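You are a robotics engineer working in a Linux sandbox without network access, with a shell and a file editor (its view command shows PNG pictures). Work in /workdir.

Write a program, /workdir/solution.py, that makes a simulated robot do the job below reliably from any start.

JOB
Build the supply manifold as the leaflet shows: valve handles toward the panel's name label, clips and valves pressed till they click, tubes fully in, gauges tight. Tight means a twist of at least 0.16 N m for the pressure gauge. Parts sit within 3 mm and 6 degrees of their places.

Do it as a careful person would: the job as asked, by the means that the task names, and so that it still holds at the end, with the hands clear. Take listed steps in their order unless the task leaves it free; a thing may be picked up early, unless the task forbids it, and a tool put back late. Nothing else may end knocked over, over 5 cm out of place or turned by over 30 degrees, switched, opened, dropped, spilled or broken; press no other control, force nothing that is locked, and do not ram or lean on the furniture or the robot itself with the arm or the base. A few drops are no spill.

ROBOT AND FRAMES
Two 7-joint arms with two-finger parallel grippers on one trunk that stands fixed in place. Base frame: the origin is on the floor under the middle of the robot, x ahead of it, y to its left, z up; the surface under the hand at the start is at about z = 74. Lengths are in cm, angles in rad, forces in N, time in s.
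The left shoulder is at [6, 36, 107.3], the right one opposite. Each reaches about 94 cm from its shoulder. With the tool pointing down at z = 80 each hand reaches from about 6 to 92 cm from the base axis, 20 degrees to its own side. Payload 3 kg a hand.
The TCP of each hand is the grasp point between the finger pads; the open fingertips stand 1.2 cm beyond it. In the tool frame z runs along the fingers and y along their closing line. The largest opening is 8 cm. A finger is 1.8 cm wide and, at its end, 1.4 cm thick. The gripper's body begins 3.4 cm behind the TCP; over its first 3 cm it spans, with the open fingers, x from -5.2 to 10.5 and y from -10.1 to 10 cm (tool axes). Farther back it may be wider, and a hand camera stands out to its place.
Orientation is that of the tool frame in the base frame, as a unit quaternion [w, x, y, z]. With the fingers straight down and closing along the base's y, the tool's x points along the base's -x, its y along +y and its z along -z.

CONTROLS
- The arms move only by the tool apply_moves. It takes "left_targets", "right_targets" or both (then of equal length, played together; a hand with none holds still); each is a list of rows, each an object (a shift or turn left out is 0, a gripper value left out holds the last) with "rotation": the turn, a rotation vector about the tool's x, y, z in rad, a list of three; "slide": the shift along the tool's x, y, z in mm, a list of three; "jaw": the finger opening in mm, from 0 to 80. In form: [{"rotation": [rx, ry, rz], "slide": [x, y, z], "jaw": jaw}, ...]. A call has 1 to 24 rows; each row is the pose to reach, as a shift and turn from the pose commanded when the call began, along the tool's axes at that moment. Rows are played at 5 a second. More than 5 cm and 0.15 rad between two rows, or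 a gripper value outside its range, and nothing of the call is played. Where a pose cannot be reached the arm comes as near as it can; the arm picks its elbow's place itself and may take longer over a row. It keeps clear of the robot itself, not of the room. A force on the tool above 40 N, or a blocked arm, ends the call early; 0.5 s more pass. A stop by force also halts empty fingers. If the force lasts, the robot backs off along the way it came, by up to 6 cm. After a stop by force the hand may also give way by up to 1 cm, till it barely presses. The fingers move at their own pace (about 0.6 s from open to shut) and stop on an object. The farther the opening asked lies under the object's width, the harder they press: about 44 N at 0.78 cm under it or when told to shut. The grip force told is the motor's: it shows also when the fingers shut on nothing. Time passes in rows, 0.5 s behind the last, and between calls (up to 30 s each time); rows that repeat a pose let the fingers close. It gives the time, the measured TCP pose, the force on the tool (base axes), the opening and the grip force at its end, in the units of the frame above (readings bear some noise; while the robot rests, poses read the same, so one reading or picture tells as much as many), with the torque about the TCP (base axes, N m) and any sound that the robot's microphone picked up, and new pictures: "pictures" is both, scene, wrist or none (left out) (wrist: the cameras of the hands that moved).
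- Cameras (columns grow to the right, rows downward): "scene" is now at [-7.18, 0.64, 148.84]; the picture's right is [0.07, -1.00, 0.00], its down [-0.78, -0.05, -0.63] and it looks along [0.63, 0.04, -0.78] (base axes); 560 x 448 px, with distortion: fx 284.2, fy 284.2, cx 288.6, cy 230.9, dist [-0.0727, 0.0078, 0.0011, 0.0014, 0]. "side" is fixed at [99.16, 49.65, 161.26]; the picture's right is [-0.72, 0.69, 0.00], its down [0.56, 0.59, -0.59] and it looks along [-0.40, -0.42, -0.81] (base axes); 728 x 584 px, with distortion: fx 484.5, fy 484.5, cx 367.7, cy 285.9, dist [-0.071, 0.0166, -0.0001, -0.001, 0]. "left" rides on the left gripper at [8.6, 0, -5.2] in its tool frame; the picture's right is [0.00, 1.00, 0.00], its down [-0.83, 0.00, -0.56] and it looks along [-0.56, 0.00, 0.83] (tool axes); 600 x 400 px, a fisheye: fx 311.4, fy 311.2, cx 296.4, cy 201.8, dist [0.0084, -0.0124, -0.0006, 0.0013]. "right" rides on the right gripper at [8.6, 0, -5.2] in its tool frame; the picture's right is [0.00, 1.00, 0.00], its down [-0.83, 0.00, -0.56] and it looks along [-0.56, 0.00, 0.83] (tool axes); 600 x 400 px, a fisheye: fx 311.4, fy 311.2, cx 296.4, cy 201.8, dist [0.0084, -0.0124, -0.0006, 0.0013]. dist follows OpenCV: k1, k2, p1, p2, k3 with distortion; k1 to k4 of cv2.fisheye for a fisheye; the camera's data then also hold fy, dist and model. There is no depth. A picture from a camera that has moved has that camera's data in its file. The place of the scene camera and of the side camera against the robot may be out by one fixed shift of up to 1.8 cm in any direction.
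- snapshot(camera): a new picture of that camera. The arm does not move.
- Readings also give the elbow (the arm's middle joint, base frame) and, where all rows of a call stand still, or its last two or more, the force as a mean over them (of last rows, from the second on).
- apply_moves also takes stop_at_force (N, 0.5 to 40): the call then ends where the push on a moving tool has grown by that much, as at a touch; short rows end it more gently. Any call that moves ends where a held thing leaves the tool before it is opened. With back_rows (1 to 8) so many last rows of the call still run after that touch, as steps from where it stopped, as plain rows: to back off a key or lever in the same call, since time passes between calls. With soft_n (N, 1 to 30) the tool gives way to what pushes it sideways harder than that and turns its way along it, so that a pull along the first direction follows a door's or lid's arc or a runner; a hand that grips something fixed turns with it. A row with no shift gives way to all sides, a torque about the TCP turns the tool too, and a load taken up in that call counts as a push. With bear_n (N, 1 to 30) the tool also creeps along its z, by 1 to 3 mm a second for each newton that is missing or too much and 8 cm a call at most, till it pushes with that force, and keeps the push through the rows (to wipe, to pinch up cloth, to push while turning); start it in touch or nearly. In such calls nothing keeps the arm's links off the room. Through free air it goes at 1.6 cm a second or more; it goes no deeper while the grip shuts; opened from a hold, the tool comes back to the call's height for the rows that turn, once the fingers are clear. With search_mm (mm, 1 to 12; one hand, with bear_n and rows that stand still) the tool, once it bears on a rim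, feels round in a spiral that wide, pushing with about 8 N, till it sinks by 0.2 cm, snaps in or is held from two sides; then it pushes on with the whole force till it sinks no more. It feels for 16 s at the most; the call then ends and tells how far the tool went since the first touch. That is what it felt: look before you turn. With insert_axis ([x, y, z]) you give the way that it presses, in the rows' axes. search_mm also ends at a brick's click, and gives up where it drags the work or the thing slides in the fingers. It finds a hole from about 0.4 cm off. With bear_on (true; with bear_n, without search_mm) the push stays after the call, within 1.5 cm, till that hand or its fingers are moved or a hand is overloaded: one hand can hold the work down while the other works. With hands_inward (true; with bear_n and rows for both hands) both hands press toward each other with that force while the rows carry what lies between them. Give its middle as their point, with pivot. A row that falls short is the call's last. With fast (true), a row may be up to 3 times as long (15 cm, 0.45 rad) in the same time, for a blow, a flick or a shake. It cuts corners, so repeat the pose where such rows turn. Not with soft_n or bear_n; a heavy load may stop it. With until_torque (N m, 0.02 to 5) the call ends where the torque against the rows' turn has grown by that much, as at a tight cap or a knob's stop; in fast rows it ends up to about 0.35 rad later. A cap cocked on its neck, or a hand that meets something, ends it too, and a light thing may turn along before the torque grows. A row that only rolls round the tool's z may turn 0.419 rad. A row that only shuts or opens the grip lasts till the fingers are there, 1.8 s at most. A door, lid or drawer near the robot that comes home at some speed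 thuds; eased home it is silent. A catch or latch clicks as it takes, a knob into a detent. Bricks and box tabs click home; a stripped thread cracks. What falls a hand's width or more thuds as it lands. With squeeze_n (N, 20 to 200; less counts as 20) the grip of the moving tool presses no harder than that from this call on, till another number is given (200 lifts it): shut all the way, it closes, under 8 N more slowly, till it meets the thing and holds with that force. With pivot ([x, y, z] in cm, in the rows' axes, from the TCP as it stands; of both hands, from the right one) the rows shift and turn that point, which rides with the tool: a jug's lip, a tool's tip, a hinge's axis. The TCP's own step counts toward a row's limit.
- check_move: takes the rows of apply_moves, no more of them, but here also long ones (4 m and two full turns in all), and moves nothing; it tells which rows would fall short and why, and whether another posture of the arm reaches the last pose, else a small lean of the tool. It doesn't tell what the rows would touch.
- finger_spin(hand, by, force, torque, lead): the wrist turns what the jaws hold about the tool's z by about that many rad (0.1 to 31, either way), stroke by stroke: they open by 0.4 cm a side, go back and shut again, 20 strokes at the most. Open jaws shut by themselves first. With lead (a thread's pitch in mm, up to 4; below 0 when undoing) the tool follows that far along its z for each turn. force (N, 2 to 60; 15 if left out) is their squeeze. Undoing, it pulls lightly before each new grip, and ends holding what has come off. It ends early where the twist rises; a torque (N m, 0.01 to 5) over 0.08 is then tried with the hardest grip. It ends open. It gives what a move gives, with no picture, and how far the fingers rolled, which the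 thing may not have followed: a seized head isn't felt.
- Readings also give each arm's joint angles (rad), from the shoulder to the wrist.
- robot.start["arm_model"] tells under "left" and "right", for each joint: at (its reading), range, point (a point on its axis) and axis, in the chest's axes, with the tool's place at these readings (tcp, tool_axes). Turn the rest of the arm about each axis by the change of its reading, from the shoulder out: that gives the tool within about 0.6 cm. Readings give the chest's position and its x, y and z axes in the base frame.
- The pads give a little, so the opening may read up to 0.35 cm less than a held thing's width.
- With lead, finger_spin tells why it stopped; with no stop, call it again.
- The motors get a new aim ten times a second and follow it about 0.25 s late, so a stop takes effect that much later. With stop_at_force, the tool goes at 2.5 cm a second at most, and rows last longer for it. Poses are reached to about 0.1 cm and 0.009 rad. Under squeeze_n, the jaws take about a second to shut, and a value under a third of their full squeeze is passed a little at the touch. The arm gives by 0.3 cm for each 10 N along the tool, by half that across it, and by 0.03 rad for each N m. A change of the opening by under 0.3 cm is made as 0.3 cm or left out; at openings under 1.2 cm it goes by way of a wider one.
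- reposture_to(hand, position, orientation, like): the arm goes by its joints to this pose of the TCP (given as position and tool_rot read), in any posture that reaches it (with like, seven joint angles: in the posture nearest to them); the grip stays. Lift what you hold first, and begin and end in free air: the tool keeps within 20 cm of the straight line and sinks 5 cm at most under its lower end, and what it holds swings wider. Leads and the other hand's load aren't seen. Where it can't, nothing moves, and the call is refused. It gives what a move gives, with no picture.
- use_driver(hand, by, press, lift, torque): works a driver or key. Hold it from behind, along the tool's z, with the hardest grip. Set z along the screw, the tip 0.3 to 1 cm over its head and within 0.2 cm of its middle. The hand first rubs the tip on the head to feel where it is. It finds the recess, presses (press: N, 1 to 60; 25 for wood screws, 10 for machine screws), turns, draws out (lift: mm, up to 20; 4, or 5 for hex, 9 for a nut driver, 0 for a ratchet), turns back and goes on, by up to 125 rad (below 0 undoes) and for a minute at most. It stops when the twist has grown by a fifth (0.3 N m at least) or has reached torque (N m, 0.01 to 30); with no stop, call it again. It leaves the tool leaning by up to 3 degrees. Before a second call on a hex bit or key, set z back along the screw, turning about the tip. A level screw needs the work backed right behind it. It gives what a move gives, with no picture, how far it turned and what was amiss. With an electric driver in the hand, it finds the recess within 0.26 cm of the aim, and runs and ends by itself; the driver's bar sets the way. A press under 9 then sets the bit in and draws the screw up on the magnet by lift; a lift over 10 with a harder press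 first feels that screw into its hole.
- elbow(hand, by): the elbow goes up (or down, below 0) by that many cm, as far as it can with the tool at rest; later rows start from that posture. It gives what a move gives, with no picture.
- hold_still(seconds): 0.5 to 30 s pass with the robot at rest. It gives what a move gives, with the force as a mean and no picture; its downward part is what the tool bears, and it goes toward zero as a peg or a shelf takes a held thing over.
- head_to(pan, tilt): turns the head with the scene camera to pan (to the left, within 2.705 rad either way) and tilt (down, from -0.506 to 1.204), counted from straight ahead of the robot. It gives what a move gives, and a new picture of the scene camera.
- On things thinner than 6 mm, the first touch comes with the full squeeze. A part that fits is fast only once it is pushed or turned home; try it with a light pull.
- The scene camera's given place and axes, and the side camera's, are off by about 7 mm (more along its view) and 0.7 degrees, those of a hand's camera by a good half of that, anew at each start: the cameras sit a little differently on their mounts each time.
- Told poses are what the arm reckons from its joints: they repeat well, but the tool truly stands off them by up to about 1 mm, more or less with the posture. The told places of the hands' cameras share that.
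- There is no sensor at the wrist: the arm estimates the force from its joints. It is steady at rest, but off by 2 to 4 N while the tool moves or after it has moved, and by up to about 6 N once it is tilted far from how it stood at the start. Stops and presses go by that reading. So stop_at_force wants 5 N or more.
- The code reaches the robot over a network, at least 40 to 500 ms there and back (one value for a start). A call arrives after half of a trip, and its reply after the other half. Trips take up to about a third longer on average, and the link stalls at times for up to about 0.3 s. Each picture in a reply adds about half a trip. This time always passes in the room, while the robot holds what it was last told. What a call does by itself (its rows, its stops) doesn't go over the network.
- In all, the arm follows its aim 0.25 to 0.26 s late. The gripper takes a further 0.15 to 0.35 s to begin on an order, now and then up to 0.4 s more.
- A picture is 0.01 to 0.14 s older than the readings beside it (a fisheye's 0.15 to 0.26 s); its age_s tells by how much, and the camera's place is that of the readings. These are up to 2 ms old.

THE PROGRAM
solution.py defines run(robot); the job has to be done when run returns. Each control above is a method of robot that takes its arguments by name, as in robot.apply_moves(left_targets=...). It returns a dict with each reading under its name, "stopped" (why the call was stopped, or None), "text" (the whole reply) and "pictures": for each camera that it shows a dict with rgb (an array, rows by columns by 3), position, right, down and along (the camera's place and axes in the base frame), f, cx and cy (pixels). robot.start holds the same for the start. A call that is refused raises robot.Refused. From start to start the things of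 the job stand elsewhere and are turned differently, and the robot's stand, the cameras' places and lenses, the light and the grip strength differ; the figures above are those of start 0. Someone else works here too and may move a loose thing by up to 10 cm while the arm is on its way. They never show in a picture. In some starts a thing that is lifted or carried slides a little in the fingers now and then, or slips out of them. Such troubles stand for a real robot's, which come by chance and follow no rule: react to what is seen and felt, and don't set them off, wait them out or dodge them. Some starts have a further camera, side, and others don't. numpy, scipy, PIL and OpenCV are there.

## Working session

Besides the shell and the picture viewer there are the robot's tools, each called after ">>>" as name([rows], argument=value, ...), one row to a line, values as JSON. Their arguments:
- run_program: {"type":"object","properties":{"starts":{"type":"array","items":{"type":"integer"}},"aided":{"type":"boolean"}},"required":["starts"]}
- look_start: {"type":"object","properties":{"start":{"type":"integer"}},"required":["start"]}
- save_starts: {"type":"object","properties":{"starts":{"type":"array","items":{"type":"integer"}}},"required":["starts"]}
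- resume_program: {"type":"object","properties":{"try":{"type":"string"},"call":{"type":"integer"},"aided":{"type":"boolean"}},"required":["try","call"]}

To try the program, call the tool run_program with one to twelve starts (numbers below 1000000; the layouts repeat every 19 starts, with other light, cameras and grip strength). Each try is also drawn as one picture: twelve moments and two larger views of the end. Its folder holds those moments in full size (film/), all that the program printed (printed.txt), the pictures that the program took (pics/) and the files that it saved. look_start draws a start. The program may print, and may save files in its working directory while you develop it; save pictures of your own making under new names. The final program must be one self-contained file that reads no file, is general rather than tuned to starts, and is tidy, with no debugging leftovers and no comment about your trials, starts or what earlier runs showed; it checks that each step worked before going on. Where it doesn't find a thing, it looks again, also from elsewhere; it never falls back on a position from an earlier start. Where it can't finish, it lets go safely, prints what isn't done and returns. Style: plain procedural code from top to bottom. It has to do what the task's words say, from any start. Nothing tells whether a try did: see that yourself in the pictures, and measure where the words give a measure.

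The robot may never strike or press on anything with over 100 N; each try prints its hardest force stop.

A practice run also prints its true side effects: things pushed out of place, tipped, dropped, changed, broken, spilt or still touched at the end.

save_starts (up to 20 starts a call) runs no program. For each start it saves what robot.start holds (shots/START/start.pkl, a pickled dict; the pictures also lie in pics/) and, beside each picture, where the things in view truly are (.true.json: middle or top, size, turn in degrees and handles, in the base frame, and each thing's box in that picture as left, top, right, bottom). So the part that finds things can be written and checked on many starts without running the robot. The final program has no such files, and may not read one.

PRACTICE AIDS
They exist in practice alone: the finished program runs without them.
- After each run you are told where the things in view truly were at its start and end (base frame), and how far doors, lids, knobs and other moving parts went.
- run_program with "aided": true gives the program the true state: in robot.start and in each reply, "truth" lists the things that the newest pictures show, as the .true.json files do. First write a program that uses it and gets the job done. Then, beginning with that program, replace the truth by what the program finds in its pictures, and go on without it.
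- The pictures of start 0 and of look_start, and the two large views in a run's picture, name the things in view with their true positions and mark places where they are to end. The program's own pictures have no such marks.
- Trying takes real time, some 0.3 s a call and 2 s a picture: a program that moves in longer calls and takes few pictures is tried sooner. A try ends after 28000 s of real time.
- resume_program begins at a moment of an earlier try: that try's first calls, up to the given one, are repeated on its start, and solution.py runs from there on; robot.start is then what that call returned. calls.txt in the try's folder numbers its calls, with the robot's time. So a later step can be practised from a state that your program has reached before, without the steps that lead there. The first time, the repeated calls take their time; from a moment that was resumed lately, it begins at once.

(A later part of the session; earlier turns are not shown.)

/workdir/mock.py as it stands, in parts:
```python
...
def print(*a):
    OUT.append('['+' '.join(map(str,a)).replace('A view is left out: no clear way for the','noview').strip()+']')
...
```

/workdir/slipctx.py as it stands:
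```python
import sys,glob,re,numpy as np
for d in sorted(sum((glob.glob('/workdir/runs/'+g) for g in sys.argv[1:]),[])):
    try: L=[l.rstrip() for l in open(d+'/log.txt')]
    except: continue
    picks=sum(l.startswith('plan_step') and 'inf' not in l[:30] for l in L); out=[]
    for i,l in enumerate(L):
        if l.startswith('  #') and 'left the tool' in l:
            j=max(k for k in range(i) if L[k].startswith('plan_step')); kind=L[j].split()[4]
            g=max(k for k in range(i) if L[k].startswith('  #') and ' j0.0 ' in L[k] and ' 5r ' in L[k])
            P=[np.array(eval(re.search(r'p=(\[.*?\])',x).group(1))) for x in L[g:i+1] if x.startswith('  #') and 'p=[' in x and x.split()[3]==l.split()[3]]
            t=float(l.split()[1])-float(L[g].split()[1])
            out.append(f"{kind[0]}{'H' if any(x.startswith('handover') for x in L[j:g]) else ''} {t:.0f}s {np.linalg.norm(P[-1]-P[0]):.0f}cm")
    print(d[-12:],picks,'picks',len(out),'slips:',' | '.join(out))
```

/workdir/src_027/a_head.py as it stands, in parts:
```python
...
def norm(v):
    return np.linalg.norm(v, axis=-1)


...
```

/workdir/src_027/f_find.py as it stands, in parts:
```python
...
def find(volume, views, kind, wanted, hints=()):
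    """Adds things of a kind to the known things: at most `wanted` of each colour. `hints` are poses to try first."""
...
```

```bash
cd /workdir && python3 slipctx.py '027_*' '022_*' '021_*' 2>&1 | cut -c1-220; grep -v '^  #' runs/027_start522/log.txt | cut -c1-210 | grep  'plan_step\|!!\|mount: DONE\|^search\|GONE\|   tube' | cut -c1-170 | sed -n 1,70p
```

```text
021_start400 28 picks 0 slips: 
021_start402 22 picks 1 slips: c 4s 10cm
021_start405 24 picks 0 slips: 
021_start407 29 picks 0 slips: 
021_start408 30 picks 1 slips: t 8s 16cm
021_start411 23 picks 3 slips: h 13s 10cm | v 5s 12cm | v 6s 16cm
021_start412 23 picks 0 slips: 
021_start413 26 picks 4 slips: h 2s 4cm | h 2s 4cm | v 2s 4cm | t 4s 12cm
021_start414 36 picks 1 slips: v 2s 3cm
021_start415 24 picks 3 slips: v 1s 2cm | v 3s 4cm | t 4s 12cm
021_start416 25 picks 0 slips: 
021_start417 26 picks 0 slips: 
022_start411 28 picks 1 slips: h 3s 4cm
022_start414 27 picks 0 slips: 
022_start437 28 picks 3 slips: v 4s 10cm | v 4s 11cm | t 5s 16cm
022_start439 21 picks 1 slips: v 5s 8cm
022_start441 25 picks 3 slips: v 2s 4cm | v 13s 12cm | t 9s 22cm
022_start442 20 picks 0 slips: 
022_start444 23 picks 1 slips: v 2s 4cm
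022_start447 24 picks 0 slips: 
022_start448 21 picks 0 slips: 
022_start450 23 picks 1 slips: v 5s 12cm
022_start453 21 picks 0 slips: 
022_start455 28 picks 1 slips: v 2s 3cm
027_start514 20 picks 1 slips: c 2s 4cm
027_start516 26 picks 3 slips: v 2s 3cm | t 18s 38cm | v 2s 4cm
027_start519 27 picks 3 slips: t 5s 7cm | t 13s 14cm | t 19s 39cm
027_start521 33 picks 5 slips: g 2s 3cm | v 2s 4cm | v 2s 3cm | t 4s 6cm | t 13s 35cm
027_start522 30 picks 0 slips: 
027_start523 26 picks 2 slips: c 2s 3cm | t 8s 28cm
027_start526 25 picks 2 slips: c 5s 12cm | v 2s 3cm
027_start527 22 picks 1 slips: v 5s 12cm
027_start528 14 picks 2 slips: h 2s 3cm | vH 10s 6cm
027_start529 23 picks 0 slips: 
027_start530 22 picks 0 slips: 
027_start531 31 picks 2 slips: v 5s 13cm | v 1s 2cm
   tube red [65.32 16.54 78.66] r[ -0.1  -0.1 129.6] 0.88
   tube red [72.33 16.36 78.66] r[ -0.3  -0.2 172.8] 0.88
   tube blue [ 70.49 -38.93  78.63] r[  0.   -0.2 -14.4] 0.82
   tube blue [ 56.5  -38.92  78.61] r[ -0.1  -0.1 129.6] 0.82
   tube red [58.33 16.73 78.67] r[  0.1  -0.2 172.8] 0.80
   tube blue [ 63.48 -38.94  78.63] r[  0.1   0.2 172.8] 0.75
plan_step: 0.9s cost 6.4 header at [69.2  29.23 76.42] r[-0.1 -0.  -1.6] left w2.90 grasp [1.  0.  0.8] r[180.   0.   0.] lean 0 way None mounting False goal [52.5  -9.5 
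plan_step: 0.2s cost 1.8 header at [52.54 -9.73 75.46] r[-0.1 -0.  88.2] right w2.90 grasp [-0.3  0.   0.8] r[  0. 180.   0.] lean 0 way None mounting True goal [ 73.52 -
mount: DONE header off seat [0. 0. 0.] r[0. 0. 0.] in panel [0.   5.   4.28] r[0. 0. 0.] t=215.8
plan_step: 0.2s cost 2.2 header at [ 66.98 -51.76  76.34] r[-0.1  0.1 -0.1] right w2.90 grasp [-0.3  0.   1.3] r[180.   0.   0.] lean 0 way None mounting True goal [ 64.6
mount: DONE header off seat [0. 0. 0.] r[0. 0. 0.] in panel [-0.   -3.8   4.28] r[0. 0. 0.] t=283.1
plan_step: 0.7s cost 4.7 clip at [75.05  7.32 75.  ] r[ 27.   26.3 -89.3] left w5.80 grasp [-0.12  0.    0.57] r[166.3  -0.   68.9] lean 11 way None mounting True goal [7
mount: DONE clip off seat [0. 0. 0.] r[0. 0. 0.] in panel [-12.2    5.     6.33] r[0. 0. 0.] t=313.7
plan_step: 0.5s cost 7.6 clip at [64.93  9.45 75.5 ] r[  0.    0.  -18.3] right w1.80 grasp [-0.   0.   0.8] r[-127.3  127.3   -0. ] lean 0 way None mounting True goal [ 
mount: DONE clip off seat [0. 0. 0.] r[0. 0. 0.] in panel [12.2   5.    6.33] r[0. 0. 0.] t=354.4
plan_step: 2.5s cost 7.2 valve at [ 75.37 -34.7   76.3 ] r[-113.4   49.2  124.4] right w5.92 grasp [-0.61  0.35  0.  ] r[80.9 46.7 46.7] lean 10 way None mounting False g
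plan_step: 0.4s cost 1.8 clip at [ 68.59 -35.13  75.45] r[  0.    0.  -95.9] right w5.80 grasp [-0.26  0.    0.97] r[178.5  -0.   23.5] lean 15 way None mounting True goa
mount: DONE clip off seat [0. 0. 0.] r[0. 0. 0.] in panel [-12.2   -3.8    6.33] r[0. 0. 0.] t=418.6
plan_step: 4.1s cost 9.3 tube at [ 63.48 -38.94  78.63] r[  0.1   0.2 172.8] right w1.58 grasp [-0.18  0.3   3.31] r[139.3 -80.4  37.3] lean 30 way None mounting False go
astray: t0.00/65 | [-0.    0.    0.02] r[ 0.1  0.1 -0. ] GONE [('tube', array([58.5, 35.5, 77.7]))]
search: lacking {'tube': {'blue': 1}}
plan_step: 0.3s cost 1.5 clip at [ 59.49 -32.91  75.49] r[  0.   -0.  -52.8] right w1.80 grasp [-0. -0.  1.] r[-127.3  127.3    0. ] lean 0 way None mounting True goal [ 
mount: DONE clip off seat [0. 0. 0.] r[0. 0. 0.] in panel [12.2  -3.8   6.33] r[0. 0. 0.] t=631.3
plan_step: 2.5s cost 4.9 gauge at [81.38 15.57 77.08] r[ -0.1   0.1 -11.6] left w4.16 grasp [0.  0.  1.4] r[  68.9 -166.3    0. ] lean 0 way None mounting False goal [51.
plan_step: 1.1s cost 0.9 gauge at [51.05 -8.   76.14] r[  0.6  -0.  134.9] right w4.16 grasp [-0.  -0.   1.4] r[-173.9  -46.6   -0. ] lean 0 way None mounting True goal [
mount: DONE gauge off seat [0. 0. 0.] r[0. 0. 0.] in panel [7.93 4.97 8.17] r[0. 0. 0.] t=819.8
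plan_step: 1.9s cost 10.9 gauge at [ 90.33 -47.31  76.19] r[171.7  53.9   0.1] right w2.08 grasp [-0.34 -0.09 -1.81] r[ -42.8   -5.6 -159.8] lean 30 way None mounting Fal
plan_step: 1.0s cost 5.2 gauge at [ 51.   -17.09  76.22] r[-159.8   82.9   -0.1] left w4.16 grasp [0.  0.  0.8] r[  0.   0. 135.] lean 0 way ('[-0.  -0.   1.4] r[-142.8 -
mount: DONE gauge off seat [0. 0. 0.] r[0. 0. 0.] in panel [ 7.94 -3.85  8.18] r[0. 0. 0.] t=1049.2
plan_step: 2.4s cost 3.1 valve at [65.49 22.53 77.83] r[ -0.   -0.1 -91.4] right w2.60 grasp [ 0.05 -0.06  3.09] r[-159.8   66.2   21. ] lean 15 way None mounting True go
mount: DONE valve off seat [0. 0. 0.] r[0. 0. 0.] in panel [2.45 4.96 9.25] r[0. 0. 0.] t=1119.9
plan_step: 1.7s cost 6.5 valve at [76.08 22.45 76.35] r[-80.5 -64.7 -87.5] left w2.60 grasp [ 0.65  0.17 -2.62] r[ 134.8   17.8 -103.5] lean 17 way ('[-0.   0.   2.2] r[-
mount: DONE valve off seat [0. 0. 0.] r[0. 0. 0.] in panel [-2.92  5.01  9.25] r[0. 0. 0.] t=1205.2
plan_step: 9.3s cost 10.1 valve at [52.27 16.2  75.31] r[-65.3 -81.6 -87.8] right w5.92 grasp [ 0.68 -0.18 -0.  ] r[-75.7 -58.1  58.1] lean 35 way ('[-0.34  0.09  3.11] r
mount: DONE valve off seat [0. 0. 0.] r[0. 0. 0.] in panel [-8.4   5.04  9.27] r[0. 0. 0.] t=1314.1
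plan_step: 5.8s cost 1.2 tube at [58.33 16.73 78.65] r[  0.1  -0.2 172.8] right w1.58 grasp [-0.  -0.   0.7] r[ 46.6 173.9  -0. ] lean 0 way None mounting True goal [ 73.
mount: DONE tube off seat [0. 0. 0.] r[0. 0. 0.] in panel [ 2.47  5.11 13.96] r[0. 0. 0.] t=1371.5
plan_step: 4.2s cost 1.4 tube at [65.32 16.54 78.64] r[ -0.2  -0.2 129.6] right w1.58 grasp [-0.   0.   2.2] r[ 109.6 -142.8    0. ] lean 0 way None mounting True goal [7
mount: DONE tube off seat [0. 0. 0.] r[0. 0. 0.] in panel [-2.82  4.99 13.96] r[0. 0. 0.] t=1412.4
plan_step: 3.1s cost 1.2 tube at [72.32 16.35 78.65] r[ -0.4  -0.2 172.8] left w1.58 grasp [-0.  -0.   2.2] r[-46.6 173.9   0. ] lean 0 way None mounting True goal [73.17
mount: DONE tube off seat [0. 0. 0.] r[0. 0. 0.] in panel [-8.38  5.05 13.97] r[0. 0. 0.] t=1461.2
plan_step: 1.6s cost 7.8 valve at [ 50.14 -45.24  75.76] r[25.3 72.7 17.6] right w2.60 grasp [-0.59  0.34 -2.62] r[ 27.4 102.3 -21. ] lean 2 way ('[-0.  -0.   2.2] r[-166
!! mount: the valve does not click, so it has to be turned over
!! advance: the valve does not click, so it has to be turned over
plan_step: 1.0s cost 5.8 valve at [ 64.41 -15.05  83.35] r[-125.8 -128.7   -2.3] left w2.60 grasp [ 0.  -0.  -2.2] r[  -0.   -0. -135.] lean 1 way ('[-0.  -0.   2.2] r[-1
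mount: DONE valve off seat [0. 0. 0.] r[0. 0. 0.] in panel [ 2.44 -3.84  9.26] r[0. 0. 0.] t=1669.0
plan_step: 7.6s cost 9.9 tube at [ 56.49 -38.9   78.61] r[ -0.1  -0.1 129.6] right w1.58 grasp [ 0.  -0.   2.2] r[-142.8 -109.6   -0. ] lean 0 way None mounting False goa
plan_step: 7.5s cost 10.9 tube at [ 70.49 -38.92  78.63] r[  0.1  -0.1 -14.4] right w1.58 grasp [-0.09  0.16  2.18] r[148.4 -85.7  19.5] lean 15 way None mounting False g
plan_step: 1.0s cost 7.1 valve at [ 61.45 -42.89  76.18] r[ 64.  -70.1  58.4] right w2.60 grasp [ 0.7  0.  -2.8] r[-127.3   -0.   127.3] lean 5 way ('[-0.  -0.   2.6] r[-
mount: DONE valve off seat [0. 0. 0.] r[0. 0. 0.] in panel [-2.98 -3.81  9.24] r[0. 0. 0.] t=1841.6
plan_step: 3.0s cost 9.8 valve at [ 58.52 -59.1   75.25] r[106.6  -0.2  94.4] right w2.60 grasp [0.43 0.25 3.29] r[151.2  40.5 -62.6] lean 45 way None mounting False goal
!! travel: no clear way for the right hand
!! pick: no clear way for the right hand
!! advance: no clear way for the right hand
plan_step: 2.7s cost 12.3 valve at [ 58.52 -59.1   75.25] r[106.6  -0.2  94.4] right w2.60 grasp [0.43 0.25 3.29] r[151.2  40.5 -62.6] lean 45 way None mounting False goa
!! travel: no clear way for the right hand
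!! pick: no clear way for the right hand
!! advance: no clear way for the right hand
plan_step: 3.4s cost 11.1 valve at [ 58.52 -59.1   75.25] r[106.6  -0.2  94.4] right w5.92 grasp [ 0.26  0.15 -0.  ] r[ 80.9 -46.7 -46.7] lean 3 way None mounting False g
plan_step: 1.1s cost 7.1 valve at [ 50.98 -20.04  75.32] r[-44.  -87.2 -69.4] right w2.60 grasp [ 0.65  0.17 -2.62] r[ 134.8   17.8 -103.5] lean 15 way ('[-0.   0.   2.2]
mount: DONE valve off seat [0. 0. 0.] r[0. 0. 0.] in panel [-8.35 -3.88  9.28] r[0. 0. 0.] t=1973.6
plan_step: 5.1s cost 1.1 tube at [59.98 14.57 78.67] r[ -0.1  -0.1 -50.3] right w1.58 grasp [-0.  -0.   0.7] r[180.   0.   0.] lean 0 way None mounting True goal [ 64.48 
mount: DONE tube off seat [0. 0. 0.] r[0. 0. 0.] in panel [ 2.49 -3.86 13.96] r[0. 0. 0.] t=2022.8
plan_step: 3.4s cost 1.3 tube at [58.56 29.53 78.73] r[  -0.2    0.1 -149.5] left w1.58 grasp [-0. -0.  3.] r[166.3 -68.9   0. ] lean 0 way None mounting True goal [64.33
mount: DONE tube off seat [0. 0. 0.] r[0. 0. 0.] in panel [-3.01 -3.72 13.97] r[0. 0. 0.] t=2077.5
search: lacking {'tube': {'blue': 1}}
!! next_pick: found no tube that can be taken
!! advance: found no tube that can be taken
search: lacking {'tube': {'blue': 1}}
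!! next_pick: found no tube that can be taken
```

View /workdir/runs/027_start522/film.png

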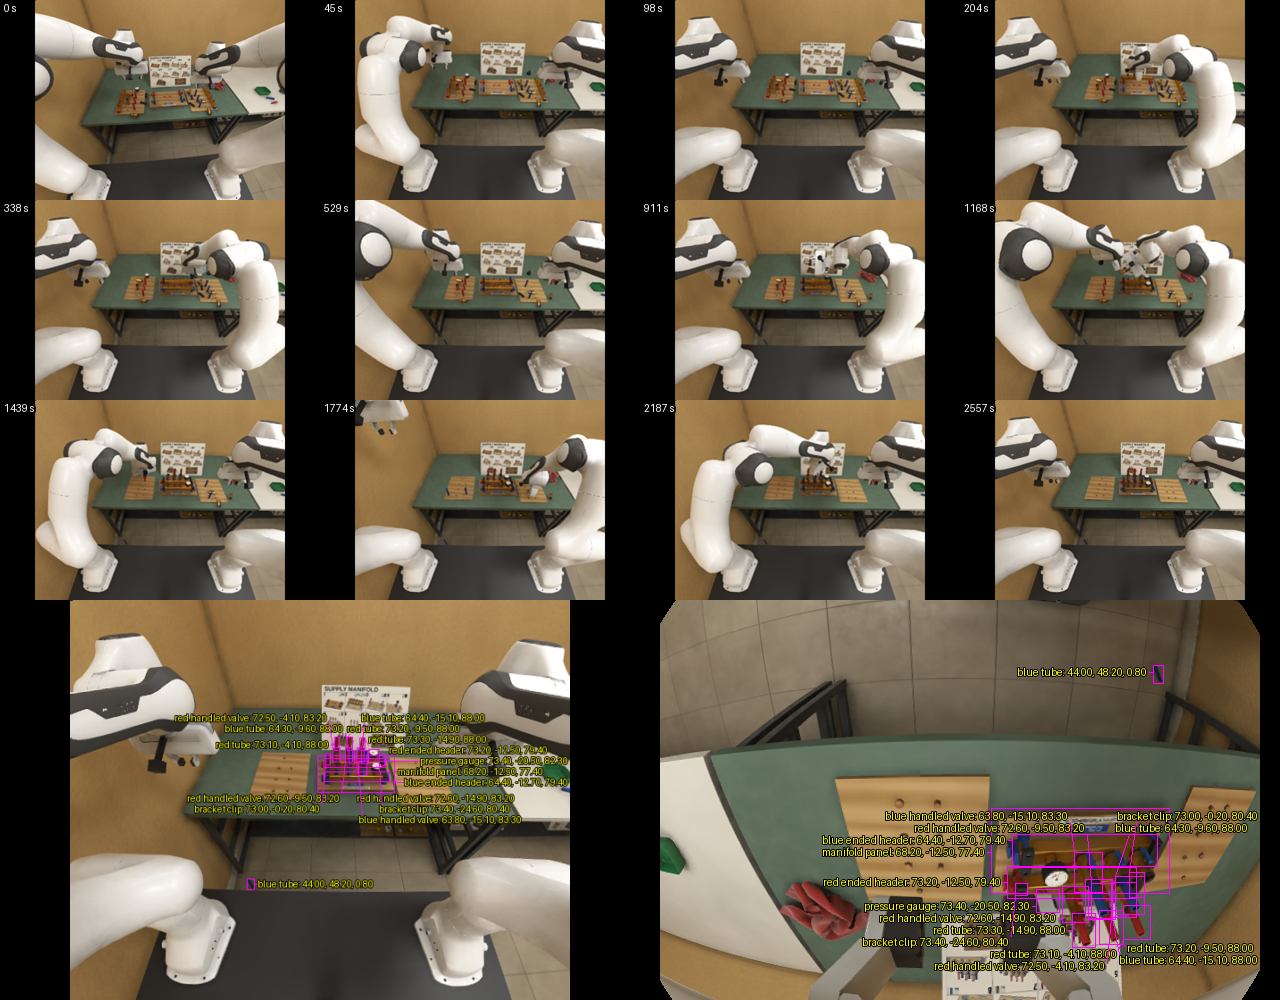

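```bash
cd /workdir && grep -n 'GONE' runs/027_start522/log.txt | cut -c1-100; n=$(grep -n 'GONE' runs/027_start522/log.txt | head -1 | cut -d: -f1); sed -n "$((n-36)),$((n+1))p" runs/027_start522/log.txt | cut -c1-330; grep -h 'plan_step.*mounting False' runs/02[127]_*/log.txt | awk '{print $5}' | sort | uniq -c
```

```text
410:astray: t0.00/65 | [-0.    0.    0.02] r[ 0.1  0.1 -0. ] GONE [('tube', array([58.5, 35.5, 77.7]
fit_held: clip sup 0.93 moved in tool [-0.34  0.06  0.22] r[-0.2  0.1  0. ] now [64.22 -0.32 80.43] r[ -0.2   0.7 -89.1] DOUBT T?
  #236 416.6 apply r 5r [0. 0. 0.] 0.0 j67.0  -> p=[64.18, -0.02, 81.35] F=[1.11, 0.2, 0.87] M=[-0.26, 0.12, -0.17] o=6.77 g=0.1 q=[0.63, 0.82, -0.04, 1.49, -0.26, 0.99, -0.81] ap=21 | 
  #237 418.6 apply r 7r [  0.   0. -50.] 0.0 j-1  -> p=[64.12, 1.42, 86.14] F=[1.9, 0.1, -1.5] M=[-0.18, 0.24, -0.13] o=6.77 g=0.1 q=[0.64, 0.77, -0.02, 1.46, -0.25, 1.08, -0.82] ap=19 | 
  #238 look right pic 239
fit_panel: sup 0.94/153 moved [-0.01 -0.   -0.  ] r[-0. -0. -0.]
sits_on_seat: True sup 0.95/67 off [-0.01  0.   -0.02] r[-0.2  0.  -0.2] T? panel T[err [-0.01  0.01  0.  ] dyaw -0 tilt 0/0 z 77.4]
mount: DONE clip off seat [0. 0. 0.] r[0. 0. 0.] in panel [-12.2   -3.8    6.33] r[0. 0. 0.] t=418.6
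== checkpoint 238
plan_step: 4.1s cost 9.3 tube at [ 63.48 -38.94  78.63] r[  0.1   0.2 172.8] right w1.58 grasp [-0.18  0.3   3.31] r[139.3 -80.4  37.3] lean 30 way None mounting False goal [58.5  35.5  77.75] r[ -0.   -0.  127.8]
  #239 426.3 apply r 13r [223.2   0.8  14.6] 1.45 j25.0  -> p=[64.21, -20.5, 91.01] F=[1.7, 1.8, -1.3] M=[-0.2, 0.4, 0.16] o=2.44 g=0.0 q=[0.4, 0.5, -0.19, 1.77, 0.2, 1.15, -0.04] ap=39 | 
  #240 429.3 apply r 12r [  41.2 -200.3  -50.1] 1.33 j25.0  -> p=[64.35, -41.09, 95.37] F=[0.5, 1.6, -1.3] M=[-0.04, 0.26, 0.09] o=2.44 g=0.0 q=[0.17, 0.45, -0.44, 1.78, 0.61, 1.35, 0.65] ap=47 | 
  #241 430.8 repos r  {'position': [64.35, -41.09, 95.37], 'orientation': [-0.22, 0.54, 0.8, 0.14], 'like': [-0.21, 0.41, 0.0, 1.8, 0.44, 1.28, 0.76]} -> p=[64.3, -41.11, 95.37] F=[1.5, 1.4, -1.2] M=[-0.29, 0.28, 0.08] o=2.44 g=0.1 q=[-0.21, 0.41, -0.01, 1.8, 0.45, 1.28, 0.76] ap=47 | 
  #242 look right pic 243
astray: t0.76/39 t0.65/40 t0.85/42 v0.67/8 v0.70/70 v0.76/52 c0.93/32 | [-0.   -0.01  0.02] r[-0.  0. -0.]
  #243 432.6 apply r 4r [-50.2   1.1  85.9] 0.01 j25.0  -> p=[64.43, -41.13, 85.41] F=[0.5, -0.3, -0.1] M=[-0.11, 0.32, 0.02] o=2.44 g=0.0 q=[-0.2, 0.57, -0.0, 1.82, 0.47, 1.11, 0.68] ap=47 | 
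  #244 look right pic 245
astray: t0.81/61 t0.60/64 t0.65/68 v0.81/10 v0.78/66 v0.81/66 c0.89/48 | [-0.    0.04 -0.01] r[ 0.1  0.1 -0. ]
  #245 435.5 apply r 10r [ 0.8  0.2 40.3] 0.01 j-1 {'stop_at_force': 9} -> p=[63.67, -39.19, 81.98] F=[0.8, 0.0, 0.8] M=[-0.14, 0.46, -0.06] o=2.44 g=0.0 q=[-0.18, 0.61, 0.01, 1.86, 0.5, 1.03, 0.67] ap=47 | 
  #246 437.5 apply r 5r [0. 0. 0.] 0.0 j0.0  -> p=[63.68, -39.2, 81.97] F=[0.74, -0.02, 0.77] M=[-0.15, 0.47, -0.05] o=1.52 g=38.2 q=[-0.18, 0.61, 0.01, 1.86, 0.5, 1.03, 0.67] ap=47 | 
  #247 439.1 apply r 5r [0. 0. 0.] 0.0 j0.0  -> p=[63.68, -39.2, 81.97] F=[0.73, -0.02, 0.76] M=[-0.15, 0.45, -0.07] o=1.52 g=37.6 q=[-0.18, 0.61, 0.01, 1.86, 0.5, 1.03, 0.67] ap=47 | 
  #248 441.5 apply r 8r [ 19.8  -0.2 -34.8] 0.0 j-1 {'stop_at_force': 14.2} -> p=[63.59, -39.18, 85.94] F=[-0.2, 0.9, -2.4] M=[-0.06, 0.23, 0.02] o=1.52 g=38.5 q=[-0.18, 0.53, 0.01, 1.87, 0.48, 1.09, 0.7] ap=47 | 
  #249 look right pic 250
fit_held: tube sup 0.67 moved in tool [-0.04  0.04 -0.  ] r[ 0.8 -3.4  0.7] now [ 63.52 -39.11  82.6 ] r[ -0.7   5.9 172.8] T[err [-0.09 -0.03 -0.05] dyaw -97 tilt 4/1 z 82.6]
leave_edge: 19 from edge, went [0. 0. 0.]
pick: DONE
  #250 446.3 apply r 16r [191.5 189.7  37.1] 1.73 j-1  -> p=[73.96, -14.89, 92.23] F=[0.2, -0.5, -0.5] M=[0.01, 0.0, -0.06] o=1.52 g=38.2 q=[0.03, 0.68, 0.28, 1.51, 0.08, 0.98, -0.33] ap=41 | 
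  #251 447.3 apply r 2r [0.3 1.5 1.8] 0.01 j-1  -> p=[73.84, -14.72, 92.07] F=[0.8, -0.5, 0.2] M=[-0.01, 0.16, -0.02] o=1.52 g=38.0 q=[0.04, 0.69, 0.28, 1.5, 0.08, 0.99, -0.32] ap=41 | 
  #252 451.1 apply r 16r [-113.6  224.    62.6] 1.86 j-1  -> p=[71.78, 11.09, 91.74] F=[-0.2, -0.2, -0.2] M=[-0.11, 0.13, 0.05] o=1.52 g=38.1 q=[0.28, 0.94, 0.5, 1.22, -0.43, 0.8, -1.56] ap=21 | 
  #253 455.1 apply r 16r [-265.   -52.6   90.3] 1.73 j-1  -> p=[58.26, 35.27, 84.96] F=[0.1, -0.1, -0.7] M=[-0.02, 0.02, 0.02] o=1.52 g=38.2 q=[0.65, 1.32, 0.58, 0.84, -0.87, 0.56, -2.79] ap=7 | 
  #254 look right pic 255
fit_held: tube sup 0.32 moved in tool [-0.86 -0.02  0.27] r[ -0.4 -21.8  -0.7] now [57.43 34.01 81.06] r[  4.   26.7 126.1] DOUBT T[err [-2.   -0.   -0.55] dyaw -81 tilt 22/4 z 81.7]
  #255 458.7 apply r 11r [-8.8 -0.1 18.4] 0.38 j-1  -> p=[58.47, 35.47, 82.91] F=[0.4, 0.8, 0.8] M=[0.04, 0.1, 0.03] o=1.52 g=37.9 q=[0.76, 1.38, 0.19, 0.82, -1.14, 0.01, -2.23] ap=14 | 
  #256 460.3 apply r 5r [-8.5 -0.2  5.8] 0.0 j-1 {'stop_at_force': 7} -> p=[58.49, 35.45, 81.91] F=[-0.3, -0.2, 1.6] M=[-0.09, 0.31, -0.14] o=1.52 g=38.4 q=[0.76, 1.41, 0.18, 0.78, -1.14, 0.01, -2.22] ap=14 | 
  #257 462.2 apply r 5r [0. 0. 0.] 0.0 j25.0  -> p=[58.48, 35.45, 81.88] F=[-0.53, -0.18, 1.58] M=[-0.09, 0.29, -0.16] o=2.52 g=0.0 q=[0.76, 1.41, 0.18, 0.78, -1.14, 0.01, -2.22] ap=14 | 
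  #258 464.1 apply r 6r [  0.   0. -40.] 0.0 j-1  -> p=[56.48, 32.86, 84.29] F=[1.1, -0.1, -0.2] M=[0.13, 0.28, -0.1] o=2.52 g=0.0 q=[0.92, 1.2, -0.2, 0.98, -1.47, -0.16, -1.56] ap=13 | heard: thud
  #259 look right pic 260
astray: t0.00/65 | [-0.    0.    0.02] r[ 0.1  0.1 -0. ] GONE [('tube', array([58.5, 35.5, 77.7]))]
set_down: DONE
     16 clip
     11 gauge
      3 header
     62 tube
     23 valve
```

```bash
cd /workdir && sed -n 1,330p src/e_see.py | cut -c1-200 | grep -v '^    "[A-Za-z0-9+/=]\{60,\}'
```

```text
# ---------------------------------------------------------------- pictures

def camera_pose(view):
    return view.told @ state.mount[view.camera] @ view.nudge


def project(view, points, camera=None):
    """Pixel columns and rows of points in the base frame."""
    camera = camera_pose(view) if camera is None else camera
    x, y, z = np.moveaxis(((points - camera[:3, 3]) @ camera[:3, :3]).astype(np.float32), -1, 0)
    k = view.lens["dist"]
    if view.lens["model"] == "fisheye":
        radius = np.sqrt(x * x + y * y) + 1e-9
        angle = np.arctan2(radius, z)
        square = angle * angle
        scale = angle * (1 + square * (k[0] + square * (k[1] + square * (k[2] + square * k[3])))) / radius
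    else:
        z = np.maximum(z, 1e-3)
        square = np.minimum((x * x + y * y) / (z * z), 2.0)
        scale = (1 + square * (k[0] + square * (k[1] + square * k[4]))) / z
    return view.lens["cx"] + view.lens["f"] * scale * x, view.lens["cy"] + view.lens["fy"] * scale * y


def sample(image, columns, rows):
    """The image's values at a two-dimensional array of places; 0 outside."""
    return cv2.remap(image, columns.astype(np.float32), rows.astype(np.float32), cv2.INTER_LINEAR)


def pixel_rays(view, columns, rows):
    """Rays of a hand camera through pixels, in the camera's axes."""
    pixels = np.stack([columns, rows], -1)
    flat = (pixels - [view.lens["cx"], view.lens["cy"]]) / [view.lens["f"], view.lens["fy"]]
    angles = np.linspace(0, 1.4, 50)
    bent = angles * (1 + sum(k * angles ** (2 * power + 2) for power, k in enumerate(view.lens["dist"])))
    angle = np.interp(norm(flat), bent, angles)[..., None]
    return np.concatenate([unit(flat) * np.sin(angle), np.cos(angle)], -1)


TABLE_GREEN = np.array([92.0, 107.0, 91.0])
SHADES = {"green": [(62, 72, 60), (80, 92, 78), (95, 110, 94), (103, 119, 102)],
          "wood": [(98, 74, 47), (128, 98, 64), (156, 122, 84), (163, 129, 89), (173, 139, 98), (190, 152, 108)],
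          "brass": [(67, 58, 21), (85, 50, 10), (115, 67, 15), (122, 76, 22), (129, 83, 28), (137, 94, 36),
                    (170, 126, 55), (213, 168, 81), (236, 204, 109), (258, 255, 185)],
          "copper": [(110, 46, 6), (133, 63, 18), (139, 73, 30), (184, 109, 57)],
          "red": [(70, 11, 7), (97, 35, 21), (126, 35, 24), (106, 53, 35), (141, 47, 37), (156, 69, 62),
                  (211, 140, 134)],
          "blue": [(8, 20, 47), (44, 43, 55), (38, 47, 73), (73, 59, 62), (43, 67, 120), (59, 78, 125),
                   (142, 154, 188)],
          "black": [(16, 16, 14), (31, 22, 15), (45, 22, 4), (39, 36, 32), (68, 66, 65)],
          "white": [(180, 173, 163), (213, 204, 193), (250, 238, 222)]}


def hue_space(colours):
    """Colours as brightness and two tints, scaled so that 1 is a slight difference."""
    total = colours.sum(-1) + 45
    red, green, blue = np.moveaxis(colours, -1, 0)
    return np.stack([5 * np.log(total), 55 * (red - green) / total, 40 * (green - blue) / total], -1)


@functools.lru_cache(None)
def colour_table():
    """For each colour, in steps of 4, how much it looks like each material."""
    colours = hue_space(4 * np.indices((80, 80, 80), np.float32).reshape(3, -1).T + 2)
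    likeness = [sum((1 + ((colours - shade) ** 2).sum(1) / 5) ** -4 for shade in hue_space(np.float32(SHADES[name])))
                for name in COLOURS[:-1]]
    likeness = np.stack(likeness + [np.full(len(colours), 0.004, np.float32)], 1)
    return np.round(255 * likeness / likeness.sum(1, keepdims=True)).astype(np.uint8)


def white_balance(pictures):
    """The gains that give the table its usual green."""
    pixels = np.concatenate([cv2.blur(rgb, (5, 5))[::4, ::4].reshape(-1, 3) for rgb in pictures]).astype(float)
    red, green, blue = pixels.T
    return TABLE_GREEN / np.median(pixels[(green > 1.04 * red) & (green > blue) & (green < 1.5 * red)], 0)


def read_colours(view):
    """Gives a view its balanced light and its materials' shares."""
    balanced = (view.rgb * state.gain[view.camera]).astype(np.float32)
    levels = np.minimum(cv2.GaussianBlur(balanced, (0, 0), 0.7) / 4, 79).astype(int)
    view.light = np.minimum(cv2.GaussianBlur(balanced ** 2, (0, 0), 0.7) / 2, 65535).astype(np.uint16)
    view.shares = colour_table()[levels @ [6400, 80, 1]]
    return view


FIELD = math.cos(1.04)


def open_pixels(view):
    """Where a hand camera's picture shows the room and not the hands."""
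    height, width = view.rgb.shape[:2]
    rays = pixel_rays(view, *np.meshgrid(np.arange(1.5, width, 4), np.arange(1.5, height, 4))).reshape(-1, 3)
    camera = camera_pose(view)
    free = (cast(screens(view), camera[:3, 3], rays @ camera[:3, :3].T)[1] < 0) & (rays[:, 2] > FIELD)
    return cv2.resize(free.reshape(-1, width // 4).astype(np.uint8), (width, height), interpolation=cv2.INTER_NEAREST)


def new_view(camera, picture, hands=None, loads=()):
    told = frame(picture["position"], picture["along"], picture["right"])
    return SimpleNamespace(camera=camera, told=told, nudge=np.eye(4), lens=picture, rgb=picture["rgb"], hands=hands,
                           loads=loads)


def screens(view, things=()):
    """The solids of the hands in a view, and of what they carried, unless that is one of the things."""
    return np.concatenate([view.hands] + [solids for load, solids in view.loads if not among(load, things)])


def hand_solids(tool, width, own):
    solids = np.concatenate([finger_shape(width), PALM[:1] if own else PALM])
    return placed(tool, solids, 0.1 if own else 0.25)


# ---------------------------------------------------------------- fitting shapes to edges in the pictures

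VIEW_SPREAD = [0.03] * 3 + [0.001] * 3
MOUNT_SPREAD = [0.4] * 3 + [0.008] * 3


def outline(thing, eye):
    """Points on the outlines of a thing's solids as seen from the eye, their outward normals and their solids."""
    eye = place(inverse(thing.pose), [eye])[0]
    samples, owners = thing.rims
    sight = samples[:, 0] - eye
    turning = (samples[:, 2] * sight).sum(1) * (samples[:, 3] * sight).sum(1) < 0
    samples, normals = samples[turning], unit(np.cross(sight, samples[:, 1]))[turning]
    normals *= np.sign((normals * (samples[:, 2] + samples[:, 3])).sum(1))[:, None]
    points, normals, owners = [samples[:, 0]], [normals], [owners[turning]]
    for index in np.nonzero(thing.solids["round"] & (thing.solids["half"][:, 2] > 0.1))[0]:
        where, (radius, _, half) = thing.solids["pose"][index], thing.solids["half"][index]
        x, y, _ = (eye - where[:3, 3]) @ where[:3, :3]
        angles = math.atan2(y, x) + np.array([-1, 1]) * math.acos(radius / max(math.hypot(x, y), radius))
        count = math.ceil(2 * half / thing.spacing)
        out = np.repeat(np.cos(angles)[:, None] * X + np.sin(angles)[:, None] * Y, count, 0)
        along = np.tile((2 * np.arange(count) + 1) / count - 1, 2)[:, None] * half * Z
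        points.append(place(where, radius * out + along))
        normals.append(out @ where[:3, :3].T)
        owners.append(np.full(2 * count, index))
    points, normals, owners = map(np.concatenate, (points, normals, owners))
    return place(thing.pose, points), normals @ thing.pose[:3, :3].T, owners


def in_sight(view, points, things=()):
    camera, (columns, rows), (height, width) = camera_pose(view), project(view, points), view.rgb.shape[:2]
    sight = points - camera[:3, 3]
    framed = (columns > 1) & (columns < width - 2) & (rows > 1) & (rows < height - 2)
    framed &= unit(sight) @ camera[:3, 2] > FIELD
    return framed & (cast(screens(view, things), camera[:3, 3], unit(sight))[0] > norm(sight))


def scenery(things):
    """The solids of the things and of the table, and the index of each thing's first solid."""
    solids = [placed(thing.pose, thing.solids) for thing in things] + [state.table]
    return np.concatenate(solids), np.cumsum([0] + [len(own) for own in solids])


def expected_edges(view, things, solids, firsts):
    """The borders between materials that the things should show in a view."""
    eye = camera_pose(view)[:3, 3]
    outlines = [outline(thing, eye) for thing in things]
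    points, normals, owners = (np.concatenate(part) for part in zip(*outlines))
    which = np.repeat(np.arange(len(things)), [len(part[0]) for part in outlines])
    owners = owners + firsts[which]
    pixel = norm(points - eye) / view.lens["f"]
    keep = np.all([in_sight(view, points + way * pixel[:, None] * normals, things) for way in (-4, 4)], 0)
    points, normals, owners, which, pixel = (part[keep] for part in (points, normals, owners, which, pixel))
    aside, solids = 1.3 * pixel[:, None] * normals, np.concatenate([solids, screens(view, things)])
    depth, first = cast(solids, eye, unit(np.concatenate([points - aside, points + aside]) - eye))
    (_, depth), (inner, outer) = depth.reshape(2, -1), first.reshape(2, -1)
    inside, outside = solids["colour"][owners], np.where(outer < 0, len(COLOURS) - 1, solids["colour"][outer])
    keep = (inner == owners) & (inside != outside) & (inside < len(COLOURS) - 1) & (depth > norm(points - eye) - 0.5)
    # White looks like wood in the shade, so its border with black is looked for from the black side.
    swap = (inside == COLOURS.index("white")) & (outside == COLOURS.index("black"))
    inside[swap], outside[swap], normals[swap] = outside[swap], inside[swap], -normals[swap]
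    spacing = np.array([thing.spacing for thing in things])[which]
    edges = dict(points=points, normals=normals, which=which, owners=owners, pixel=pixel, inside=inside,
                 outside=outside, worth=np.minimum(spacing / pixel / 6, 1.0))
    return SimpleNamespace(view=view, **{name: part[keep] for name, part in edges.items()})


def find_edges(edges, reach):
    """Looks across each expected border for the real one: its offset in pixels, and how clear it is."""
    view, steps, every = edges.view, np.arange(-reach - 3, reach + 4), np.arange(len(edges.points))
    across = edges.pixel[:, None] * edges.normals
    columns, rows = project(view, edges.points[:, None] + steps[:, None] * across[:, None])
    light = np.float32(2) * sample(view.light, columns, rows)
    height, width = view.rgb.shape[:2]
    spots = np.clip(np.rint(rows).astype(int), 0, height - 1), np.clip(np.rint(columns).astype(int), 0, width - 1)
    inside, outside = (view.shares[(*spots, colour[:, None])] / 255 for colour in (edges.inside, edges.outside))
    outside[edges.outside == len(COLOURS) - 1] = 0.7
    count = 2 * reach + 1
    before = np.maximum(inside[:, :count], inside[:, 1:count + 1])
    after = 1 - np.minimum(inside[:, 5:-1], inside[:, 6:])
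    fitting = before * after * (0.4 + 0.6 * np.maximum(outside[:, 5:-1], outside[:, 6:]))
    fitting *= (spots[0][:, 6:] % (height - 1) > 0) & (spots[1][:, 6:] % (width - 1) > 0)
    change = norm(light[:, 3:-1] - light[:, 1:-3])
    peak, contrast = change[:, 1:-1], change[:, 1:-1] / np.sqrt(4 * light[:, 3:-3].mean(2) + 100)
    clear = fitting * (peak >= change[:, :-2]) * (peak > change[:, 2:]) * contrast / (contrast + 10)
    best = (clear * np.sqrt(contrast) * np.exp(-(steps[3:-3] / reach) ** 2)).argmax(1)
    left, middle, right = (change[every, best + step] for step in range(3))
    edges.offsets = best - reach + np.clip(0.5 * (right - left) / np.maximum(2 * middle - left - right, 1e-6), -1, 1)
    edges.clear, edges.filled = clear[every, best], inside[:, max(reach - 2, 0):reach + 2].max(1)


def small_move(step):
    return moved(spin(step[3:]), step[:3])


def move_vector(step):
    return np.concatenate([step[:3, 3], turn_vector(step)])


def prior(thing, expected, about, spreads):
    """The belief that a thing is at a pose, give or take shifts and turns along the axes of the pose `about`."""
    seen = inverse(about) @ expected
    turned = seen[:3, :3]
    carry = np.block([[turned, np.cross(seen[:3, 3], turned.T).T], [np.zeros((3, 3)), turned]])
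    return thing, expected, carry.T @ np.diag(1 / np.square(spreads)) @ carry


def refine(views, things, others=(), reaches=(6, 4, 3, 2), priors=(), calibrate=False):
    """Moves the things till their outlines lie on the pictures' edges; gives the edges of the last round.

    Each view may give a little, as the arm's reckoning does; with `calibrate`, the cameras' places on their
    mounts are fitted as well.
    """
    first_view, first_mount = len(things), len(things) + len(views)
    size, found = 6 * (first_mount + len(ARMS)), []
    for reach in reaches:
        solids, firsts = scenery([*things, *others])
        found = [expected_edges(view, things, solids, firsts) for view in views]
        slopes, measured = [], [edges for edges in found if len(edges.points)]
        for edges in measured:
            find_edges(edges, reach)
            number, camera = [view is edges.view for view in views].index(True), camera_pose(edges.view)
            own, shake = np.zeros((len(edges.points), 6)), -leverage(camera, edges.points, edges.normals)
            for index, thing in enumerate(things):
                its = edges.which == index
                own[its] = leverage(thing.pose, edges.points[its], edges.normals[its])
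            values = np.concatenate([own, shake, shake * calibrate], 1) / edges.pixel[:, None]
            starts = np.broadcast_arrays(edges.which, first_view + number, first_mount + ARMS.index(edges.view.camera))
            columns = 6 * np.stack(starts, 1)[..., None] + np.arange(6)
            entries = values.ravel(), columns.ravel(), 18 * np.arange(len(own) + 1)
            slopes.append(sparse.csr_matrix(entries, (len(own), size)))
        if not slopes:
            break
        spreads = [[1.5] * 3 + [0.4] * 3] * len(things) + [VIEW_SPREAD] * len(views) + [MOUNT_SPREAD] * len(ARMS)
        strayed = [np.zeros(6)] * len(things) + [move_vector(view.nudge) for view in views]
        strayed += [move_vector(state.mount[arm]) * calibrate for arm in ARMS]
        blocks = [np.diag(1 / np.square(spread)) for spread in spreads]
        for thing, expected, block in priors:
            index = [thing is other for other in things].index(True)
            blocks[index], strayed[index] = block, move_vector(inverse(expected) @ thing.pose)
        stiffness, strayed = block_diag(*blocks), np.concatenate(strayed)
        slope, offsets = sparse.vstack(slopes, "csr"), np.concatenate([edges.offsets for edges in measured])
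        trust, step = np.concatenate([edges.clear * edges.worth for edges in measured]) / 0.5 ** 2, np.zeros(size)
        for scale in (reach, reach / 2, reach / 3):
            weighted = (sparse.diags(trust / (1 + ((offsets - slope @ step) / scale) ** 2) ** 2) @ slope).T
            step = np.linalg.solve((weighted @ slope).toarray() + stiffness, weighted @ offsets - stiffness @ strayed)
        for edges, slope in zip(measured, slopes):
            edges.offsets = edges.offsets - slope @ step
        moves = [small_move(part) for part in step.reshape(-1, 6)]
        for thing, move in zip(things, moves):
            thing.pose = thing.pose @ move
        for view, move in zip(views, moves[len(things):]):
            view.nudge = view.nudge @ move
        for arm, move in zip(ARMS, moves[-2:]):
            state.mount[arm] = state.mount[arm] @ move
    return [edges for edges in found if len(edges.points)]


def leverage(where, points, normals):
    """How far points go along their normals for small shifts and turns about a pose's own axes."""
    points, normals = (points - where[:3, 3]) @ where[:3, :3], normals @ where[:3, :3]
    return np.concatenate([normals, np.cross(points, normals)], 1)


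def support(found, index=0):
    """The share of a thing's expected borders that the pictures show, and how much border was expected."""
    seen = expected = 0.0
    for edges in found:
        own, astray = edges.which == index, edges.offsets / np.maximum(1.3, 0.07 / edges.pixel)
        seen += (edges.worth * np.minimum(edges.clear / 0.4, 1) / (1 + astray ** 4))[own].sum()
        expected += edges.worth[own].sum()
    return seen / (expected + 1), expected


def gainsaid(found):
    """The share of the expected borders that lack their own material on the inner side."""
    wrong = sum(edges.worth[edges.filled < 0.4].sum() for edges in found)
    return (wrong + 1) / (sum(edges.worth.sum() for edges in found) + 1)


def bareness(views, thing):
    """The share of a thing's place in the views that shows bare table or wood instead."""
    solids, firsts = scenery([thing, *neighbours(thing)])
    points, bare = place(thing.pose, thing.points), []
    for view in views:
        eye = camera_pose(view)[:3, 3]
        first = cast(solids, eye, unit(points - eye))[1]
        shown = in_sight(view, points, [thing]) & (first >= 0) & (first < firsts[1])
        bare += list(sample(view.shares, *project(view, points[None]))[0, shown, :2].sum(1) / 255)
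    return sum(bare) / (len(bare) + 5)
```

```bash
cd /workdir && cat held.py | head -40; for r in runs/02[1237]_start*; do grep -H '^fit_held' $r/log.txt | python3 -c "
import sys,re,numpy as np
for l in sys.stdin:
    m=re.match(r'runs/(\S+)/log.txt:fit_held: (\w+) sup (\S+) moved in tool \[(.*?)\] r\[(.*?)\]',l)
    d=np.array(m[4].split(),float); a=np.array(m[5].split(),float)
    if np.linalg.norm(d)+3*np.radians(np.linalg.norm(a))>0.55: print(m[1],m[2],m[3],d,a,l[l.find(' T'):].strip())
"; done | cut -c1-170
```

```text
"""python3 held.py RUN:pic ... -> v/a.png : crops round the held part, with the outline expected before the fit"""
from rep import *
import sys
ims=[]
for a in sys.argv[1:]:
    run,n=a.split(':'); run=run[:3]+'_start'+run[4:]; v=view_at(run,int(n)); im=(v.rgb*state.gain[v.camera]).clip(0,255).astype(np.uint8)
    th=next(iter(state.holds.values())).thing if state.holds else min(loose_parts(),key=lambda t:norm(t.pose[:3,3]-tool_pose(v.camera)[:3,3]))
    c,r=project(v,th.pose[None,:3,3]); x,y=int(np.clip(c[0],0,599)),int(np.clip(r[0],0,399))
    im=cv2.resize(np.pad(im,((120,120),(120,120),(0,0)))[y:y+240,x:x+240],None,fx=2,fy=2,interpolation=cv2.INTER_CUBIC)
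    for cc,rr in zip(*project(v,outline(th,camera_pose(v)[:3,3])[0])): cv2.circle(im,(int((cc-x+120)*2),int((rr-y+120)*2)),1,(0,255,0),-1)
    cv2.putText(im,a,(5,15),0,0.5,(255,255,0)); ims.append(im)
save(ims,min(len(ims),3),gamma=0.7)
021_start402 header 0.61 [0.13 0.02 0.52] [0.5 0.1 0.2] T[err [-0.12  0.14  0.07] dyaw -1 tilt 1/1 z 92.4]
021_start402 clip 0.62 [ 0.44 -0.02 -0.1 ] [-0.2 -5.8 -0.6] T?
021_start402 clip 0.95 [-0.45  0.    0.11] [0.3 5.2 0.5] T?
021_start408 clip 0.67 [-0.15 -0.05  0.07] [ 1.2 -7.1  3.1] T[err [-0.27  0.04 -0.08] dyaw 178 tilt 8/3 z 81.8]
021_start408 clip 0.84 [ 0.59 -0.   -0.22] [ 0.2 -1.4 -0.8] T[err [ 0.2   0.03 -0.23] dyaw 179 tilt 1/9 z 82.2]
021_start408 clip 0.83 [-0.4   0.03  0.14] [-0.6  7.3 -1.2] T[err [-0.06  0.08 -0.04] dyaw 180 tilt 6/9 z 82.2]
021_start408 clip 0.52 [ 0.82  0.04 -1.06] [-5.3 10.8 -6.1] T?
021_start408 clip 0.69 [-0.12  0.07  0.38] [ 3.8 11.1  1.1] T?
021_start408 clip 0.77 [-0.55 -0.09  0.46] [ 2.  -7.7  3.1] T?
021_start408 tube 0.58 [-0.73  0.01  0.08] [  0.9 -23.6   0.1] T[err [-1.7   0.   -0.72] dyaw -96 tilt 24/0 z 81.7]
021_start411 gauge 0.80 [-0.03  0.06  1.47] [ 0.7  0.2 -0. ] T?
021_start411 tube 0.47 [ 0.1   0.03 -0.91] [-1.4 -4.   0.4] T[err [-0.07 -0.08 -0.95] dyaw -69 tilt 4/1 z 81.8]
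021_start413 clip 0.57 [ 0.38 -0.07 -0.19] [1.2 4.8 0.9] T[err [ 0.37 -0.06 -0.24] dyaw -1 tilt 5/1 z 84.4]
021_start415 header 0.63 [0.34 0.01 0.12] [ 0.7  4.6 -1.1] T[err [0.27 0.02 0.05] dyaw 0 tilt 4/0 z 92.7]
021_start416 header 0.73 [ 0.08 -0.01  0.46] [ -0.1 -34.5   0.1] T[err [ 0.13  0.01 -0.05] dyaw 0 tilt 35/34 z 89.2]
021_start417 valve 0.48 [ 0.15  0.01 -0.15] [  3.  -16.4  -2. ] T?
021_start417 valve 0.67 [-0.14  0.    0.17] [-2.5 16.5  2.9] T?
022_start411 tube 0.56 [-0.1   0.1   1.63] [-0.3  0.2  0.1] T[err [-0.08  0.1   0.02] dyaw -14 tilt 1/0 z 80.2]
022_start414 header 0.55 [ 0.22 -0.02  0.23] [0.2 4.5 0.3] T[err [0.34 0.02 0.28] dyaw -0 tilt 4/0 z 79.5]
022_start414 valve 0.87 [ 0.45 -0.03  0.31] [ 0.5  3.2 -0.3] T?
022_start439 valve 0.65 [0.1  0.03 0.04] [  0.9 -10.2   0.3] T[err [-0.2   0.    0.22] dyaw -0 tilt 90/90 z 79.1]
022_start439 valve 0.56 [-0.2  -0.06  0.03] [-0.  24.7  0.1] T[err [ 0.01 -0.02  0.06] dyaw -1 tilt 60/60 z 97.5]
022_start444 gauge 0.79 [0.03 0.05 1.47] [-0.7  0.5 -0. ] T?
022_start444 tube 0.57 [-0.23  0.01 -0.8 ] [-0.2  2.3 -0.6] T[err [-0.14  0.03 -0.81] dyaw -32 tilt 2/0 z 88.0]
022_start447 tube 0.55 [0.08 0.05 1.71] [ 0.1  3.9 -0. ] T[err [ 0.04  0.05 -0.5 ] dyaw 33 tilt 4/0 z 90.8]
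022_start447 tube 0.92 [0.28 0.02 0.34] [ 0.  -4.9 -0.1] T[err [ 0.06  0.06 -0.16] dyaw 33 tilt 1/0 z 90.8]
022_start448 valve 0.55 [ 0.2  -0.01  0.24] [ 0.5 -7.8  0.3] T[err [-0.18  0.04 -0.11] dyaw 6 tilt 31/38 z 93.3]
022_start450 tube 0.81 [-0.1   0.06  1.16] [0.4 0.3 0. ] T[err [-0.12  0.09  0.05] dyaw -103 tilt 1/0 z 81.6]
027_start514 clip 0.44 [ 0.16 -0.01  0.17] [  0.3 -17.4   0.1] T?
027_start514 clip 0.90 [-0.56 -0.    0.16] [-0.8  4.4 -0.4] T?
027_start516 gauge 0.32 [0.34 0.07 0.67] [  1.6 -20.8   0.8] T[err [-0.12  0.05 -1.15] dyaw 158 tilt 21/2 z 84.7]
027_start516 gauge 0.40 [-0.69  0.01  1.12] [ 0.3 19.   0.1] T[err [-0.15  0.05 -0.08] dyaw 156 tilt 3/2 z 84.7]
027_start516 valve 0.88 [ 0.27 -0.02  0.12] [-0.3 -4.7 -1.4] T?
027_start519 valve 0.55 [-0.38 -0.06 -0.23] [-5.4 16.6  1. ] T?
027_start521 gauge 0.69 [-0.08  0.08  1.13] [-0.9 -0.5 -0. ] T?
027_start522 clip 0.70 [ 0.34 -0.12 -0.26] [-1.6 -0.8 -1. ] T?
027_start522 tube 0.32 [-0.86 -0.02  0.27] [ -0.4 -21.8  -0.7] T[err [-2.   -0.   -0.55] dyaw -81 tilt 22/4 z 81.7]
027_start522 valve 0.75 [-0.03 -0.01 -0.04] [  0.8 -10.8   0.1] T?
027_start523 valve 0.45 [0.13 0.05 0.22] [ -0.3 -16.4   0.9] T?
027_start526 header 0.65 [0.15 0.01 0.71] [-0.2 -0.1  0.2] T[err [ 0.03 -0.01 -0.05] dyaw 0 tilt 0/0 z 92.0]
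027_start528 header 0.66 [0.1  0.01 0.94] [-0.3  0.2 -0.2] T[err [-0.07 -0.07  0.02] dyaw 0 tilt 1/0 z 91.9]
027_start530 header 0.74 [-0.09 -0.08  0.51] [  1.4 -39.9   0.4] T[err [-0.13  0.06  0.  ] dyaw -0 tilt 40/39 z 88.7]
027_start531 valve 0.57 [ 0.47 -0.01  0.02] [  0.3 -15.5  -0.2] T?
027_start531 valve 0.73 [-0.26 -0.    0.21] [-2.2  8.4 -0.5] T?
027_start531 valve 0.65 [0.12 0.01 0.06] [ -0.6 -12.   -0.2] T?
027_start531 valve 0.58 [-0.12  0.    0.01] [ 1.   9.8 -0.8] T?
027_start531 valve 0.60 [-0.08  0.02  0.45] [ -1.1 -21.4   0.3] T?
```

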